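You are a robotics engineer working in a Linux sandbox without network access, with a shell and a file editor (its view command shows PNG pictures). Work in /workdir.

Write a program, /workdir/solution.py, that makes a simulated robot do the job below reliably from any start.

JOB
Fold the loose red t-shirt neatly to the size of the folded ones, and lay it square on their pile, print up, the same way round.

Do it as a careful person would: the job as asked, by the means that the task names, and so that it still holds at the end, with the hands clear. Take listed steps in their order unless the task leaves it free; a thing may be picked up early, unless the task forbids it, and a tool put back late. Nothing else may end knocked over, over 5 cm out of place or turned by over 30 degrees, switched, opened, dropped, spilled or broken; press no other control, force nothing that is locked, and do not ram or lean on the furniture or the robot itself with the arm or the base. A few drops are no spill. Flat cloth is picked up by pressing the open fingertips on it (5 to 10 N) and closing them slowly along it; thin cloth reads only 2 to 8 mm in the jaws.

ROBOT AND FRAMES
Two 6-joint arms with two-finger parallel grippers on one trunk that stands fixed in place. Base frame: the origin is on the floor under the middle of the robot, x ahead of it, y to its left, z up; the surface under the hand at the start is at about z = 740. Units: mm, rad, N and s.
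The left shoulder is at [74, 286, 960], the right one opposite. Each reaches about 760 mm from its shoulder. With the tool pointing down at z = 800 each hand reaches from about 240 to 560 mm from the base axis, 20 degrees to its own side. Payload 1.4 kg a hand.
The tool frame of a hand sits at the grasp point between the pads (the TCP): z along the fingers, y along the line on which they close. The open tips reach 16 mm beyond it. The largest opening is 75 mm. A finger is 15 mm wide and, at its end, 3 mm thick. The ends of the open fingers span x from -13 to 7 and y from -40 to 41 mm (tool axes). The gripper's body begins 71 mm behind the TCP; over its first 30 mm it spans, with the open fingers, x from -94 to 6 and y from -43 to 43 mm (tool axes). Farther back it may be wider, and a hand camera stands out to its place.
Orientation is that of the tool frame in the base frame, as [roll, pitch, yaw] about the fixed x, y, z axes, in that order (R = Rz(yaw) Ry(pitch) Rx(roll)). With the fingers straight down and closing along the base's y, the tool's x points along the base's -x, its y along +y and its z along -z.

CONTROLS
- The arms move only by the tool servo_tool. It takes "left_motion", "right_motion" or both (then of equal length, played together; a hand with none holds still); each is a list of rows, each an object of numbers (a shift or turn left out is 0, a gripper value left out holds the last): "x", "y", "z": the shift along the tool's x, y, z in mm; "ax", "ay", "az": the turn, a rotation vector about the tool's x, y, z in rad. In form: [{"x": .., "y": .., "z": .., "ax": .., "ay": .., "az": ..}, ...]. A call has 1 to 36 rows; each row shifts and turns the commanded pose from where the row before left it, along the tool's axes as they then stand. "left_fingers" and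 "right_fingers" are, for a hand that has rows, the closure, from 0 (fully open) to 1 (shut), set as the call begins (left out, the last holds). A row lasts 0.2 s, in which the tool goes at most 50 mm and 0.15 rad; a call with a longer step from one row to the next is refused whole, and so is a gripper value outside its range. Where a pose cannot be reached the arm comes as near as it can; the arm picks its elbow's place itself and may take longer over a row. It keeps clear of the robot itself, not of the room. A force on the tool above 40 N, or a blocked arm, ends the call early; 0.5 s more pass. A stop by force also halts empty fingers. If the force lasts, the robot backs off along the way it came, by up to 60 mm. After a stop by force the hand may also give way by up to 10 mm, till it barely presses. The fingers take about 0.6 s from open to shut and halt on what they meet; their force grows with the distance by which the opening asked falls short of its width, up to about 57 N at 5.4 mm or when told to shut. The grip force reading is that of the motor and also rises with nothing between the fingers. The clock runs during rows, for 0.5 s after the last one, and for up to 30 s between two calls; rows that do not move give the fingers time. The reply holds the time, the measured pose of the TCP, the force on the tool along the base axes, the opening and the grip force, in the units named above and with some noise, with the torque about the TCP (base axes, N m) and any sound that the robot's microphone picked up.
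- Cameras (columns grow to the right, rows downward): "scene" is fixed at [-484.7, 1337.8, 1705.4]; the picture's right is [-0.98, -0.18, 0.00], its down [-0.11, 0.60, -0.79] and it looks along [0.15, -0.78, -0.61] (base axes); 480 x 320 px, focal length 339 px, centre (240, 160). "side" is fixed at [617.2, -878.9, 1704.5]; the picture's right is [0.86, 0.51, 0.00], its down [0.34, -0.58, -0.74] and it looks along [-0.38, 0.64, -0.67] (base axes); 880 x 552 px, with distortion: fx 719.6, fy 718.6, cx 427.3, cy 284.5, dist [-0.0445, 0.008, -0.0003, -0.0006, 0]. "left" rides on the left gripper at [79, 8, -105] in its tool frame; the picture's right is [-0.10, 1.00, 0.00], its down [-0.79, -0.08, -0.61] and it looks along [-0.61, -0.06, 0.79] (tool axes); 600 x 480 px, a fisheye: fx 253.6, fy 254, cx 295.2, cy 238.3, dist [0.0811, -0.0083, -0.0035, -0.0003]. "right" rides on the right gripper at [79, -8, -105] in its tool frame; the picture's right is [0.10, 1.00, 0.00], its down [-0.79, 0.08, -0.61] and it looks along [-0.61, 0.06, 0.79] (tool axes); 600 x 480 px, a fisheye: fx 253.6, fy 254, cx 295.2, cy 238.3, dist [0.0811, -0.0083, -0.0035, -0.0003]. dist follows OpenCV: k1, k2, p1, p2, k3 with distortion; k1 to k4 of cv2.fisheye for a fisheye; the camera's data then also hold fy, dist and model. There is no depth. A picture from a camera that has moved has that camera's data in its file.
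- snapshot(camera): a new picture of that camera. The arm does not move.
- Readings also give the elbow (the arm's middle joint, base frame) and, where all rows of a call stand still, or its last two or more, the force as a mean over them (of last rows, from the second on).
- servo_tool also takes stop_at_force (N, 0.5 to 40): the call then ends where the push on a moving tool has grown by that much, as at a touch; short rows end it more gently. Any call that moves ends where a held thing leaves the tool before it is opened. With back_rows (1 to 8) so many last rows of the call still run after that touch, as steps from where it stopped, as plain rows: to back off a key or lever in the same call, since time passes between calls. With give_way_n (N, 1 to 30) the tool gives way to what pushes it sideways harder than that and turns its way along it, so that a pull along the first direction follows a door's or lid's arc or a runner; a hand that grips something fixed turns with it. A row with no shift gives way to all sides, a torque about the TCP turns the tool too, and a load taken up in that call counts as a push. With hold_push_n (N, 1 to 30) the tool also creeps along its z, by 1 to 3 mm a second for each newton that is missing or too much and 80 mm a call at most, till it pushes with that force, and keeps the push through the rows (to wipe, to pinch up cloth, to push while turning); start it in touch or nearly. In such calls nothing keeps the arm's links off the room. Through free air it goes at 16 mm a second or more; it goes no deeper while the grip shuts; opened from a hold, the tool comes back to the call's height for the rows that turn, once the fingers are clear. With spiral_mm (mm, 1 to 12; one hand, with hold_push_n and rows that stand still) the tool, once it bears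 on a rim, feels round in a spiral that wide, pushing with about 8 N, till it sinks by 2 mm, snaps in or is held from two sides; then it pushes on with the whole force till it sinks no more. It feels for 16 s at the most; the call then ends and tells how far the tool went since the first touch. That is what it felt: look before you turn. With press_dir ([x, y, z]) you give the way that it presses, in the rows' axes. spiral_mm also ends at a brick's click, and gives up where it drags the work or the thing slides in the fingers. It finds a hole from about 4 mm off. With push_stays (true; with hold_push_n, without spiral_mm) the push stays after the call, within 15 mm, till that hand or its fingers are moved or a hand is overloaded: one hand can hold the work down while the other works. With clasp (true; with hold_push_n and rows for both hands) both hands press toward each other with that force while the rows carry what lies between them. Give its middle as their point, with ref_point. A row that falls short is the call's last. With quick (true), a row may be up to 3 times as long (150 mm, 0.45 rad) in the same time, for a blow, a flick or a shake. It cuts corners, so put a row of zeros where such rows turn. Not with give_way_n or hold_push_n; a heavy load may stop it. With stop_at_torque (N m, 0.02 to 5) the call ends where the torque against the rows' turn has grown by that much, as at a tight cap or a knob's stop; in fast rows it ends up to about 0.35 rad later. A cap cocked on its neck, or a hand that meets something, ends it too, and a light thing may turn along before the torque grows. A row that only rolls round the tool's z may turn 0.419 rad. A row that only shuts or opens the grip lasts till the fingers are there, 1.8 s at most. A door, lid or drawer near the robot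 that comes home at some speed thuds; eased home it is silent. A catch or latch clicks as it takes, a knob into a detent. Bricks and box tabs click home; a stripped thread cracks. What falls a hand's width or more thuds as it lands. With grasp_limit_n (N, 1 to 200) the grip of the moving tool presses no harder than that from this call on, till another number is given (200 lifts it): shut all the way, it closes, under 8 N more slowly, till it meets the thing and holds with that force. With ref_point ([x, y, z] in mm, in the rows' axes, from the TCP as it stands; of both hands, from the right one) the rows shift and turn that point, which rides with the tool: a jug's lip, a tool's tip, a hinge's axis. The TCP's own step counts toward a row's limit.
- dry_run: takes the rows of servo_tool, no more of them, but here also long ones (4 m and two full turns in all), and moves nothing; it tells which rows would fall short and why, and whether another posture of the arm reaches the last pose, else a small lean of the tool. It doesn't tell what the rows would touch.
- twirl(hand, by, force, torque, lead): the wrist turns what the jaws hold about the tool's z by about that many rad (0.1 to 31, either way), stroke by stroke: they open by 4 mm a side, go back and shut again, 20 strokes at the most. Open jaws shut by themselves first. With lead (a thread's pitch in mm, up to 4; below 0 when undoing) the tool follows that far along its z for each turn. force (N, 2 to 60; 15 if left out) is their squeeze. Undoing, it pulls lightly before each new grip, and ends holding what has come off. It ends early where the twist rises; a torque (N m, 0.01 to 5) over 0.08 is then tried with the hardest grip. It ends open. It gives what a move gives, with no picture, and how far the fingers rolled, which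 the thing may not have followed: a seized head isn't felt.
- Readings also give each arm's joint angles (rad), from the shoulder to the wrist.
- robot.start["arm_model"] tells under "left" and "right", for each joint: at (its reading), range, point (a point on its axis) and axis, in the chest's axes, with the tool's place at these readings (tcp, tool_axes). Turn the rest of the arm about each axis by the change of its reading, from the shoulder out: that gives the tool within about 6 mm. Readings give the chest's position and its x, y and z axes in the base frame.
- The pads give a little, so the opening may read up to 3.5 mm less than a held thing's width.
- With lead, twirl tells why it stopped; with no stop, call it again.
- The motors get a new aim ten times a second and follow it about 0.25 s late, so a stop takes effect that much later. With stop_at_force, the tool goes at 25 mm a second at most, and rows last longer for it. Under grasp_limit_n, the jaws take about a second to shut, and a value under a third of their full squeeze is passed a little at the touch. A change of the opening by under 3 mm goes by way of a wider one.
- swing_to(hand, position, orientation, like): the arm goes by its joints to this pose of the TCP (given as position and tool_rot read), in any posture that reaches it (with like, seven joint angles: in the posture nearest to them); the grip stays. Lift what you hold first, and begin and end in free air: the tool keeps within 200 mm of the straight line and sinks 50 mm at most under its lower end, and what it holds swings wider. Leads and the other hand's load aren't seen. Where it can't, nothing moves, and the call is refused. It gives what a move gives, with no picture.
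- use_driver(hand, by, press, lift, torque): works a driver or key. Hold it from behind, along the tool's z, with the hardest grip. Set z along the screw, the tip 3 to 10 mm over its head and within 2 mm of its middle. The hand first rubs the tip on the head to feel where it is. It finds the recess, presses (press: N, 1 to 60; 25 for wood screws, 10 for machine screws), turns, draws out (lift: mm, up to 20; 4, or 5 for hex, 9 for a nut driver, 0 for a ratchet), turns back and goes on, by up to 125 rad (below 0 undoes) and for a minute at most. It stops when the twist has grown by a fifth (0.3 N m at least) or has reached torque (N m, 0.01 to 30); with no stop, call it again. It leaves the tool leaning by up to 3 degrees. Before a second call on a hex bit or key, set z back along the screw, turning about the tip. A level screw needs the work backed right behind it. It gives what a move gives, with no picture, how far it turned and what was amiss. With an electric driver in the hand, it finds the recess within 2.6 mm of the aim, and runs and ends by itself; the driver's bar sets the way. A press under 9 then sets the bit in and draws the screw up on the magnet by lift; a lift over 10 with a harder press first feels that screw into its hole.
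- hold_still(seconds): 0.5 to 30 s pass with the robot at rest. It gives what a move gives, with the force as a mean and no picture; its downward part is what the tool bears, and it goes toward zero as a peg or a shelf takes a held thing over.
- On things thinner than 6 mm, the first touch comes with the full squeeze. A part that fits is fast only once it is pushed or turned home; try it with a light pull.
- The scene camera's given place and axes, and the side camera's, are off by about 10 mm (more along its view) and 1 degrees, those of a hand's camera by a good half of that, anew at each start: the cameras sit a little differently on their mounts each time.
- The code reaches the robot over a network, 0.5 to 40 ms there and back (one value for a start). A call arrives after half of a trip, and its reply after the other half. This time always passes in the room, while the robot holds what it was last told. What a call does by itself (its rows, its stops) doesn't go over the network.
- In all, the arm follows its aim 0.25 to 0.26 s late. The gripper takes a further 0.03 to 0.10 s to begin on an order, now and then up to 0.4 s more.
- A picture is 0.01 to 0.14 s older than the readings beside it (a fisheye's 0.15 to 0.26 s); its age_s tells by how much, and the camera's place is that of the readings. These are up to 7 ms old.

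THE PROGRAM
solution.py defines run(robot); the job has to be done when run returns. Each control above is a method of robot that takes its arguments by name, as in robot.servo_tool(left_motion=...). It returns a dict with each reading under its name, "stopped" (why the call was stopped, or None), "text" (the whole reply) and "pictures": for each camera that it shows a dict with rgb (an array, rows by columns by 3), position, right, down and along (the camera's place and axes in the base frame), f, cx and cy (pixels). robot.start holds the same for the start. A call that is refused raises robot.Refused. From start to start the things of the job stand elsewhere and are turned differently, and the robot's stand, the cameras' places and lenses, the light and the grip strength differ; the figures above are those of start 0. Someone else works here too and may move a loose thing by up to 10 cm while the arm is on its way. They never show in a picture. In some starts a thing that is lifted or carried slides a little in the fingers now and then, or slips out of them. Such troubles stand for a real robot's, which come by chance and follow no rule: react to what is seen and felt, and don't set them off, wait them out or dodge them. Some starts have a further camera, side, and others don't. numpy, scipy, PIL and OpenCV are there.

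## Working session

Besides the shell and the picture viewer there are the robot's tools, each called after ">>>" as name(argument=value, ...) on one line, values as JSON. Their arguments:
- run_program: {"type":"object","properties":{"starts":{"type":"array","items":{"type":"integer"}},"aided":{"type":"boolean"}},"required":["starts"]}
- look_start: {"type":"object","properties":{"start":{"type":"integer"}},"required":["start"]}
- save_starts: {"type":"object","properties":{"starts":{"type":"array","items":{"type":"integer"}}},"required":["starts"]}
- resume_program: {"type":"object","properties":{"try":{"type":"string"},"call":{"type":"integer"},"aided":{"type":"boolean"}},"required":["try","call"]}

Start 0 reads:
clock: 0.0
left_position: [266.3, 55.8, 955.0]
left_tool_rot: [-3.131, -0.002, 3.139]
left_force: [0.2, -0.4, 0.3]
left_wrist_torque: [-0.02, -0.02, 0.03]
left_finger_gap: 74.9
left_finger_force: 0.0
left_joint angles: [0.77, 0.295, 0.0, 1.585, 1.257, 1.562, 0.766]
left_elbow: [130.0, 233.0, 1212.9]
right_position: [287.7, -167.9, 1026.0]
right_tool_rot: [3.131, 0.004, -3.138]
right_force: [-0.5, 0.1, 0.0]
right_wrist_torque: [0.01, 0.0, 0.01]
right_finger_gap: 74.9
right_finger_force: 0.1
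right_joint angles: [0.449, 0.122, 0.0, 1.511, 1.501, 1.564, 0.445]
right_elbow: [107.0, -276.9, 1222.1]
chest position: [-0.1, -0.0, 960.1]
chest axes: [[1.0, 0.0004, 0.0], [-0.0004, 1.0, 0.0], [0.0, 0.0, 1.0]]
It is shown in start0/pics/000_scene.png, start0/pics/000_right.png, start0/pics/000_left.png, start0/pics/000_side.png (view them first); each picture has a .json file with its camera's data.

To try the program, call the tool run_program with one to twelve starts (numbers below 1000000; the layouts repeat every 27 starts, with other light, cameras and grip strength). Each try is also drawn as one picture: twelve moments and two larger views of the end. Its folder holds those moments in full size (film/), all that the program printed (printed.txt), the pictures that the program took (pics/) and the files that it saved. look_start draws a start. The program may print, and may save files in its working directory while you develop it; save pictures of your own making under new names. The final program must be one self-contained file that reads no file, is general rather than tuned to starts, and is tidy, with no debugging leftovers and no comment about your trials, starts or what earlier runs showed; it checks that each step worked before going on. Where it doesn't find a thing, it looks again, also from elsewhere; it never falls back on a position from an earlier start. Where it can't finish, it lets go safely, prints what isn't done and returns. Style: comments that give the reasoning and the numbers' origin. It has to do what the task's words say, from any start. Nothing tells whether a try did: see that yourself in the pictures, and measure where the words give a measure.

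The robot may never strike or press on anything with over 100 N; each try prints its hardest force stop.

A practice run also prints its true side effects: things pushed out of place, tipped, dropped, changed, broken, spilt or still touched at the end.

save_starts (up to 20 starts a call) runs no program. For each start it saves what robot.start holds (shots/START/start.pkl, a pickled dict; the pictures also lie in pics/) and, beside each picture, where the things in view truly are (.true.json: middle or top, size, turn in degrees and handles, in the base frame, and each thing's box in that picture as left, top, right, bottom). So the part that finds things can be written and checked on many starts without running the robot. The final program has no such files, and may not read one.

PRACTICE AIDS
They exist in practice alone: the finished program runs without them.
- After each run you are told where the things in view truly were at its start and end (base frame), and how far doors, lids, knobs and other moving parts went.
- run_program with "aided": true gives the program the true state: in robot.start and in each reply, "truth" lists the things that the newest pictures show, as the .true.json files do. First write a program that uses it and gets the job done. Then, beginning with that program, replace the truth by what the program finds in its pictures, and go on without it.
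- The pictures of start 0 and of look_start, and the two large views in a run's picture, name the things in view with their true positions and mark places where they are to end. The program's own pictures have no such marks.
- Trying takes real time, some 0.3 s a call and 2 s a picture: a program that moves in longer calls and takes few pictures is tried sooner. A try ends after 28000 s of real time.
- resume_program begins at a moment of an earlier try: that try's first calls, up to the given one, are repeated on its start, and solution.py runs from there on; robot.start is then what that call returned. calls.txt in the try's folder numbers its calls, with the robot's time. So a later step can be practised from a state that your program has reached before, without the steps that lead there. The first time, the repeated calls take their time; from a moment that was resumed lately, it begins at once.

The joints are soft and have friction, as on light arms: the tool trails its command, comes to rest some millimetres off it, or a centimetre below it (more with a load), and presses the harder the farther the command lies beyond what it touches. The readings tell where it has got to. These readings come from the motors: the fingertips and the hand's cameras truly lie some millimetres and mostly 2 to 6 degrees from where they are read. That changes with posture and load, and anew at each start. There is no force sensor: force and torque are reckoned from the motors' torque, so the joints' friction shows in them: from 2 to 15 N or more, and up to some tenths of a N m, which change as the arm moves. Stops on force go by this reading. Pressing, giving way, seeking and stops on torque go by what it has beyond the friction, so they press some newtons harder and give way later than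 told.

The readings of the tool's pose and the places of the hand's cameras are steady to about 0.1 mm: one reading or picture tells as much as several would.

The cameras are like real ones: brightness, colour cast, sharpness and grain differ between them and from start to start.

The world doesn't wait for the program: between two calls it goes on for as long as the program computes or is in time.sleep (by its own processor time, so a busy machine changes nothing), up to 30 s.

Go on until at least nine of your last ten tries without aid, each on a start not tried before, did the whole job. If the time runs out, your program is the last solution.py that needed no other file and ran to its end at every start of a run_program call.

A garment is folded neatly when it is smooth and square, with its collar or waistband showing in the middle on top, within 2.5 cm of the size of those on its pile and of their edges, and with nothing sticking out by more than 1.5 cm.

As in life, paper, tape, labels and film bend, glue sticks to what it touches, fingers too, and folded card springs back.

```bash
cd /workdir; ls -laR . | head -60; cat start0/pics/*.json; nproc; free -g; python3 -V; pip list 2>/dev/null
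```

```text
.:
total 16
drwxr-xr-x  4 agent agent 4096 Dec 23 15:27 .
drwxr-xr-x 22 root  root  4096 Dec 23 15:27 ..
drwxr-xr-x  2 agent agent 4096 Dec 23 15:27 pics
drwxr-xr-x  3 agent agent 4096 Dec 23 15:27 start0

./pics:
total 8
drwxr-xr-x 2 agent agent 4096 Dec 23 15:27 .
drwxr-xr-x 4 agent agent 4096 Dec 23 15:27 ..

./start0:
total 12
drwxr-xr-x 3 agent agent 4096 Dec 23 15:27 .
drwxr-xr-x 4 agent agent 4096 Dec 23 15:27 ..
drwxr-xr-x 2 agent agent 4096 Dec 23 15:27 pics

./start0/pics:
total 1520
drwxr-xr-x 2 agent agent   4096 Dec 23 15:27 .
drwxr-xr-x 3 agent agent   4096 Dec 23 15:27 ..
-rw-r--r-- 1 agent agent    274 Jan  1  1970 000_left.json
-rw-r--r-- 1 agent agent 396789 Jan  1  1970 000_left.png
-rw-r--r-- 1 agent agent    274 Jan  1  1970 000_right.json
-rw-r--r-- 1 agent agent 326571 Jan  1  1970 000_right.png
-rw-r--r-- 1 agent agent    194 Jan  1  1970 000_scene.json
-rw-r--r-- 1 agent agent 212938 Jan  1  1970 000_scene.png
-rw-r--r-- 1 agent agent    275 Jan  1  1970 000_side.json
-rw-r--r-- 1 agent agent 592415 Jan  1  1970 000_side.png
{"position": [187.6, 64.8, 1060.0], "right": [0.1031, 0.9946, -0.0086], "down": [0.7879, -0.0763, 0.6111], "along": [0.6072, -0.0698, -0.7915], "f": 253.6, "cx": 295.2, "cy": 238.3, "fy": 254.0, "dist": [0.0811, -0.0083, -0.0035, -0.0003], "model": "fisheye", "age_s": 0.23}{"position": [208.9, -176.9, 1130.3], "right": [-0.099, 0.9951, 0.0114], "down": [0.7851, 0.0712, 0.6152], "along": [0.6113, 0.0698, -0.7882], "f": 253.6, "cx": 295.2, "cy": 238.3, "fy": 254.0, "dist": [0.0811, -0.0083, -0.0035, -0.0003], "model": "fisheye", "age_s": 0.213}{"position": [-484.7, 1337.8, 1705.4], "right": [-0.9828, -0.1847, 0.0], "down": [-0.1127, 0.6, -0.792], "along": [0.1463, -0.7784, -0.6105], "f": 339.4, "cx": 240.0, "cy": 160.0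, "age_s": 0.08}{"position": [617.2, -878.9, 1704.5], "right": [0.8583, 0.5132, 0.0], "down": [0.3441, -0.5755, -0.7419], "along": [-0.3807, 0.6368, -0.6705], "f": 719.6, "cx": 427.3, "cy": 284.5, "fy": 718.6, "dist": [-0.0445, 0.008, -0.0003, -0.0006, 0], "model": "radial", "age_s": 0.115}2
               total        used        free      shared  buff/cache   available
Mem:               3           0           3           0           0           3
Swap:              0           0           0
Python 3.13.15
```

View /workdir/start0/pics/000_scene.png

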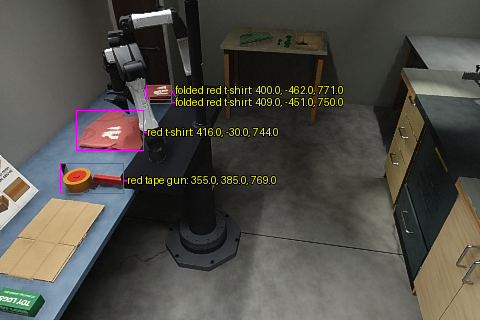

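View /workdir/start0/pics/000_side.png

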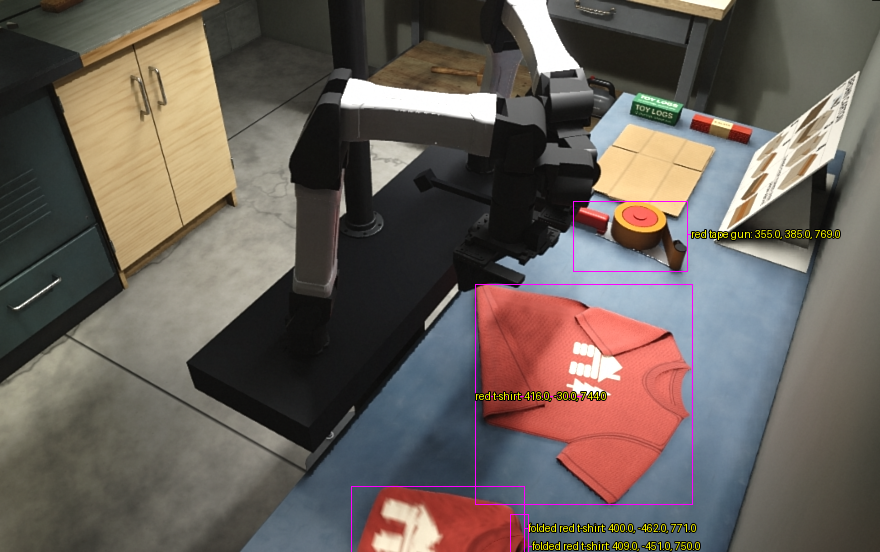

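View /workdir/start0/pics/000_left.png

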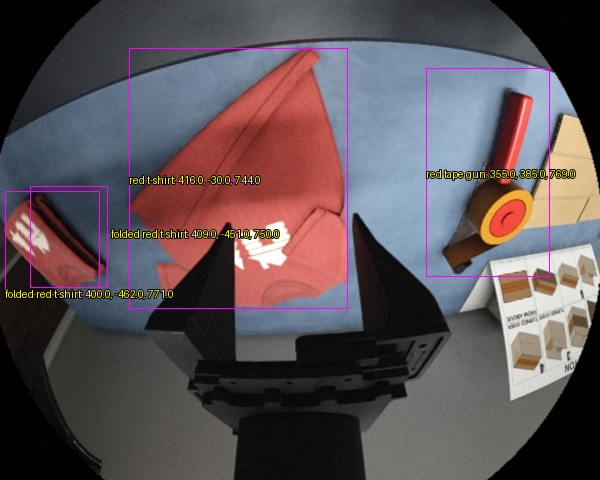

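View /workdir/start0/pics/000_right.png

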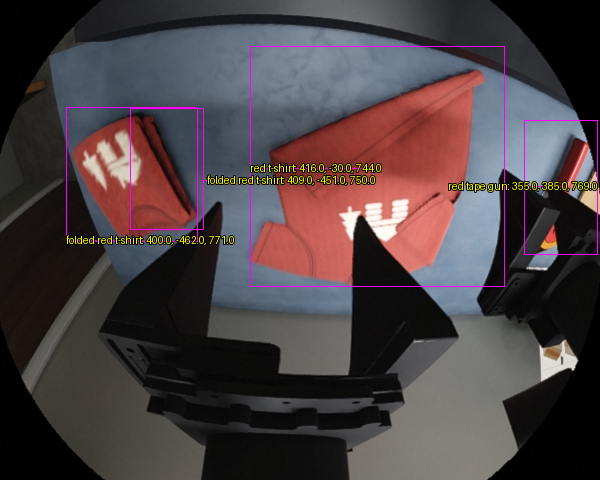

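>>> save_starts(starts=[0,1,2,3,4,5,6,7,8,9,10,11,12,13,14,15,16,17,18,19])

```text
shots/0: start.pkl, pics/000_scene.true.json, pics/000_right.true.json, pics/000_left.true.json, pics/000_side.true.json
shots/1: start.pkl, pics/000_scene.true.json, pics/000_right.true.json, pics/000_left.true.json, pics/000_side.true.json
shots/2: start.pkl, pics/000_scene.true.json, pics/000_right.true.json, pics/000_left.true.json, pics/000_side.true.json
shots/3: start.pkl, pics/000_scene.true.json, pics/000_right.true.json, pics/000_left.true.json, pics/000_side.true.json
shots/4: start.pkl, pics/000_scene.true.json, pics/000_right.true.json, pics/000_left.true.json, pics/000_side.true.json
shots/5: start.pkl, pics/000_scene.true.json, pics/000_right.true.json, pics/000_left.true.json, pics/000_side.true.json
shots/6: start.pkl, pics/000_scene.true.json, pics/000_right.true.json, pics/000_left.true.json, pics/000_side.true.json
shots/7: start.pkl, pics/000_scene.true.json, pics/000_right.true.json, pics/000_left.true.json, pics/000_side.true.json
shots/8: start.pkl, pics/000_scene.true.json, pics/000_right.true.json, pics/000_left.true.json, pics/000_side.true.json
shots/9: start.pkl, pics/000_scene.true.json, pics/000_right.true.json, pics/000_left.true.json, pics/000_side.true.json
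shots/10: start.pkl, pics/000_scene.true.json, pics/000_right.true.json, pics/000_left.true.json, pics/000_side.true.json
shots/11: start.pkl, pics/000_scene.true.json, pics/000_right.true.json, pics/000_left.true.json, pics/000_side.true.json
shots/12: start.pkl, pics/000_scene.true.json, pics/000_right.true.json, pics/000_left.true.json, pics/000_side.true.json
shots/13: start.pkl, pics/000_scene.true.json, pics/000_right.true.json, pics/000_left.true.json, pics/000_side.true.json
shots/14: start.pkl, pics/000_scene.true.json, pics/000_right.true.json, pics/000_left.true.json, pics/000_side.true.json
shots/15: start.pkl, pics/000_scene.true.json, pics/000_right.true.json, pics/000_left.true.json, pics/000_side.true.json
shots/16: start.pkl, pics/000_scene.true.json, pics/000_right.true.json, pics/000_left.true.json, pics/000_side.true.json
shots/17: start.pkl, pics/000_scene.true.json, pics/000_right.true.json, pics/000_left.true.json, pics/000_side.true.json
shots/18: start.pkl, pics/000_scene.true.json, pics/000_right.true.json, pics/000_left.true.json, pics/000_side.true.json
shots/19: start.pkl, pics/000_scene.true.json, pics/000_right.true.json, pics/000_left.true.json, pics/000_side.true.json
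```

>>> save_starts(starts=[20,21,22,23,24,25,26])

```text
shots/20: start.pkl, pics/000_scene.true.json, pics/000_right.true.json, pics/000_left.true.json, pics/000_side.true.json
shots/21: start.pkl, pics/000_scene.true.json, pics/000_right.true.json, pics/000_left.true.json, pics/000_side.true.json
shots/22: start.pkl, pics/000_scene.true.json, pics/000_right.true.json, pics/000_left.true.json, pics/000_side.true.json
shots/23: start.pkl, pics/000_scene.true.json, pics/000_right.true.json, pics/000_left.true.json, pics/000_side.true.json
shots/24: start.pkl, pics/000_scene.true.json, pics/000_right.true.json, pics/000_left.true.json, pics/000_side.true.json
shots/25: start.pkl, pics/000_scene.true.json, pics/000_right.true.json, pics/000_left.true.json, pics/000_side.true.json
shots/26: start.pkl, pics/000_scene.true.json, pics/000_right.true.json, pics/000_left.true.json, pics/000_side.true.json
```

```bash
cd /workdir; ls shots/0 shots/0/pics; cat shots/0/pics/000_right.true.json; echo; python3 -c "
import pickle, numpy as np, pprint
s=pickle.load(open('shots/0/start.pkl','rb'))
for k,v in s.items():
    if k=='pictures':
        for c,p in v.items():
            print(c,{kk:(vv.shape if hasattr(vv,'shape') and kk=='rgb' else vv) for kk,vv in p.items()})
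    else:
        print(k); pprint.pprint(v,width=200)
"; python3 -c "import cv2, scipy, numpy, PIL; print(cv2.__version__, scipy.__version__, numpy.__version__, PIL.__version__)"; python3 -c "import matplotlib"; which gcc cc g++
```

```text
shots/0:
pics
start.pkl

shots/0/pics:
000_left.json
000_left.png
000_left.true.json
000_right.json
000_right.png
000_right.true.json
000_scene.json
000_scene.png
000_scene.true.json
000_side.json
000_side.png
000_side.true.json
{"time_s": 0.0, "things": [{"name": "red t-shirt", "centre": [416.0, -30.0, 744.0], "corners": [[170.0, 91.0, 755.0], [339.0, -212.0, 752.0], [571.0, -252.0, 743.0], [553.0, 136.0, 746.0]], "top_z": 759.0, "own_corners": [[177.0, 99.0, 756.0], [415.0, -131.0, 749.0], [579.0, -242.0, 743.0], [469.0, 28.0, 748.0]], "lies_open": 0.82, "neck": [601.0, 24.0, 742.0], "box": [250, 46, 504, 286]}, {"name": "red tape gun", "centre": [355.0, 385.0, 769.0], "size": [307.0, 125.0, 58.0], "yaw": 0.0, "tilt": 0, "foot_top_z": [740.0, 798.0], "handles": [[262.0, 368.0, 769.0]], "box": [524, 120, 597, 254]}, {"name": "folded red t-shirt", "centre": [400.0, -462.0, 771.0], "size": [189.0, 229.0, 21.0], "yaw": -73.0, "tilt": 0, "foot_top_z": [761.0, 782.0], "box": [66, 107, 197, 241]}, {"name": "folded red t-shirt", "centre": [409.0, -451.0, 750.0], "size": [189.0, 229.0, 21.0], "yaw": -75.0, "tilt": 0, "foot_top_z": [738.0, 762.0], "box": [130, 108, 203, 229]}]}
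stopped
None
text
('clock: 0.0\n'
 'left_position: [266.3, 55.8, 955.0]\n'
 'left_tool_rot: [-3.131, -0.002, 3.139]\n'
 'left_force: [0.2, -0.4, 0.3]\n'
 'left_wrist_torque: [-0.02, -0.02, 0.03]\n'
 'left_finger_gap: 74.9\n'
 'left_finger_force: 0.0\n'
 'left_joint angles: [0.77, 0.295, 0.0, 1.585, 1.257, 1.562, 0.766]\n'
 'left_elbow: [130.0, 233.0, 1212.9]\n'
 'right_position: [287.7, -167.9, 1026.0]\n'
 'right_tool_rot: [3.131, 0.004, -3.138]\n'
 'right_force: [-0.5, 0.1, 0.0]\n'
 'right_wrist_torque: [0.01, 0.0, 0.01]\n'
 'right_finger_gap: 74.9\n'
 'right_finger_force: 0.1\n'
 'right_joint angles: [0.449, 0.122, 0.0, 1.511, 1.501, 1.564, 0.445]\n'
 'right_elbow: [107.0, -276.9, 1222.1]\n'
 'chest position: [-0.1, -0.0, 960.1]\n'
 'chest axes: [[1.0, 0.0004, 0.0], [-0.0004, 1.0, 0.0], [0.0, 0.0, 1.0]]')
clock
0.0
left_position
[266.3, 55.8, 955.0]
left_tool_rot
[-3.131, -0.002, 3.139]
left_force
[0.2, -0.4, 0.3]
left_wrist_torque
[-0.02, -0.02, 0.03]
left_finger_gap
74.9
left_finger_force
0.0
left_joint angles
[0.77, 0.295, 0.0, 1.585, 1.257, 1.562, 0.766]
left_elbow
[130.0, 233.0, 1212.9]
right_position
[287.7, -167.9, 1026.0]
right_tool_rot
[3.131, 0.004, -3.138]
right_force
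[-0.5, 0.1, 0.0]
right_wrist_torque
[0.01, 0.0, 0.01]
right_finger_gap
74.9
right_finger_force
0.1
right_joint angles
[0.449, 0.122, 0.0, 1.511, 1.501, 1.564, 0.445]
right_elbow
[107.0, -276.9, 1222.1]
chest position
[-0.1, -0.0, 960.1]
chest axes
[[1.0, 0.0004, 0.0], [-0.0004, 1.0, 0.0], [0.0, 0.0, 1.0]]
scene {'position': array([-484.7, 1337.8, 1705.4]), 'right': array([-0.9828, -0.1847,  0.    ]), 'down': array([-0.1127,  0.6   , -0.792 ]), 'along': array([ 0.1463, -0.7784, -0.6105]), 'f': 339.4, 'cx': 240.0, 'cy': 160.0, 'age_s': 0.08, 'rgb': (320, 480, 3)}
right {'position': array([ 208.9, -176.9, 1130.3]), 'right': array([-0.099 ,  0.9951,  0.0114]), 'down': array([0.7851, 0.0712, 0.6152]), 'along': array([ 0.6113,  0.0698, -0.7882]), 'f': 253.6, 'cx': 295.2, 'cy': 238.3, 'fy': 254.0, 'dist': array([ 0.0811, -0.0083, -0.0035, -0.0003]), 'model': 'fisheye', 'age_s': 0.213, 'rgb': (480, 600, 3)}
left {'position': array([ 187.6,   64.8, 1060. ]), 'right': array([ 0.1031,  0.9946, -0.0086]), 'down': array([ 0.7879, -0.0763,  0.6111]), 'along': array([ 0.6072, -0.0698, -0.7915]), 'f': 253.6, 'cx': 295.2, 'cy': 238.3, 'fy': 254.0, 'dist': array([ 0.0811, -0.0083, -0.0035, -0.0003]), 'model': 'fisheye', 'age_s': 0.23, 'rgb': (480, 600, 3)}
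side {'position': array([ 617.2, -878.9, 1704.5]), 'right': array([0.8583, 0.5132, 0.    ]), 'down': array([ 0.3441, -0.5755, -0.7419]), 'along': array([-0.3807,  0.6368, -0.6705]), 'f': 719.6, 'cx': 427.3, 'cy': 284.5, 'fy': 718.6, 'dist': array([-0.0445,  0.008 , -0.0003, -0.0006,  0.    ]), 'model': 'radial', 'age_s': 0.115, 'rgb': (552, 880, 3)}
arm_model
{'left': {'at': [0.76917, 0.29548, 0.0, 1.58406, 1.25594, 1.56224, 0.76533],
          'axis': [[0.0, 0.0, -1.0], [0.6956, 0.7184, 0.0], [0.0, 0.0, 0.0], [0.6956, 0.7184, 0.0], [0.6956, 0.7184, 0.0], [0.7184, -0.6956, 0.0061], [0.0015, 0.0103, 0.9999]],
          'point': [[60.0, 300.0, -40.9], [74.4, 286.1, 0.0], [74.4, 286.1, 0.0], [129.6, 232.6, 252.6], [310.4, 57.5, 235.3], [339.1, 29.8, 161.5], [310.7, 56.9, 126.0]],
          'range': [[-2.58309, 3.01942], [-1.53589, 2.05949], [0.0, 0.0], [0.03491, 3.05433], [-1.53589, 1.53589], [0.03491, 3.10669], [-2.05949, 2.05949]],
          'slides': [False, False, False, False, False, False, False],
          'tcp': [266.5, 55.7, -5.0],
          'tool_axes': [[-1.0, 0.0039, 0.0015], [0.0039, 0.9999, -0.0103], [-0.0015, -0.0103, -0.9999]]},
 'right': {'at': [0.44768, 0.1227, 0.0, 1.51128, 1.50063, 1.56347, 0.44488],
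           'axis': [[0.0, 0.0, 1.0], [-0.4329, 0.9014, 0.0], [0.0, 0.0, 0.0], [-0.4329, 0.9014, 0.0], [-0.4329, 0.9014, 0.0], [-0.9014, -0.4329, -0.007], [0.0031, 0.0096, -0.9999]],
           'point': [[60.0, -300.0, -40.9], [78.0, -291.3, 0.0], [78.0, -291.3, 0.0], [107.2, -277.3, 262.0], [331.0, -169.8, 306.4], [367.1, -152.5, 232.7], [331.6, -169.3, 197.1]],
           'range': [[-2.58309, 3.01942], [-1.53589, 2.05949], [0.0, 0.0], [0.03491, 3.05433], [-1.53589, 1.53589], [0.03491, 3.10669], [-2.05949, 2.05949]],
           'slides': [False, False, False, False, False, False, False],
           'tcp': [288.0, -168.1, 66.0],
           'tool_axes': [[-1.0, -0.0029, -0.0031], [-0.0029, 1.0, 0.0096], [0.0031, 0.0096, -0.9999]]}}
4.12.0 1.16.1 2.3.5 12.3.0Traceback (most recent call last):
  File "<string>", line 1, in <module>
    import matplotlib
ModuleNotFoundError: No module named 'matplotlib'
which: no gcc in (/usr/local/sbin:/usr/local/bin:/usr/sbin:/usr/bin:/sbin:/bin)
which: no cc in (/usr/local/sbin:/usr/local/bin:/usr/sbin:/usr/bin:/sbin:/bin)
which: no g++ in (/usr/local/sbin:/usr/local/bin:/usr/sbin:/usr/bin:/sbin:/bin)
```

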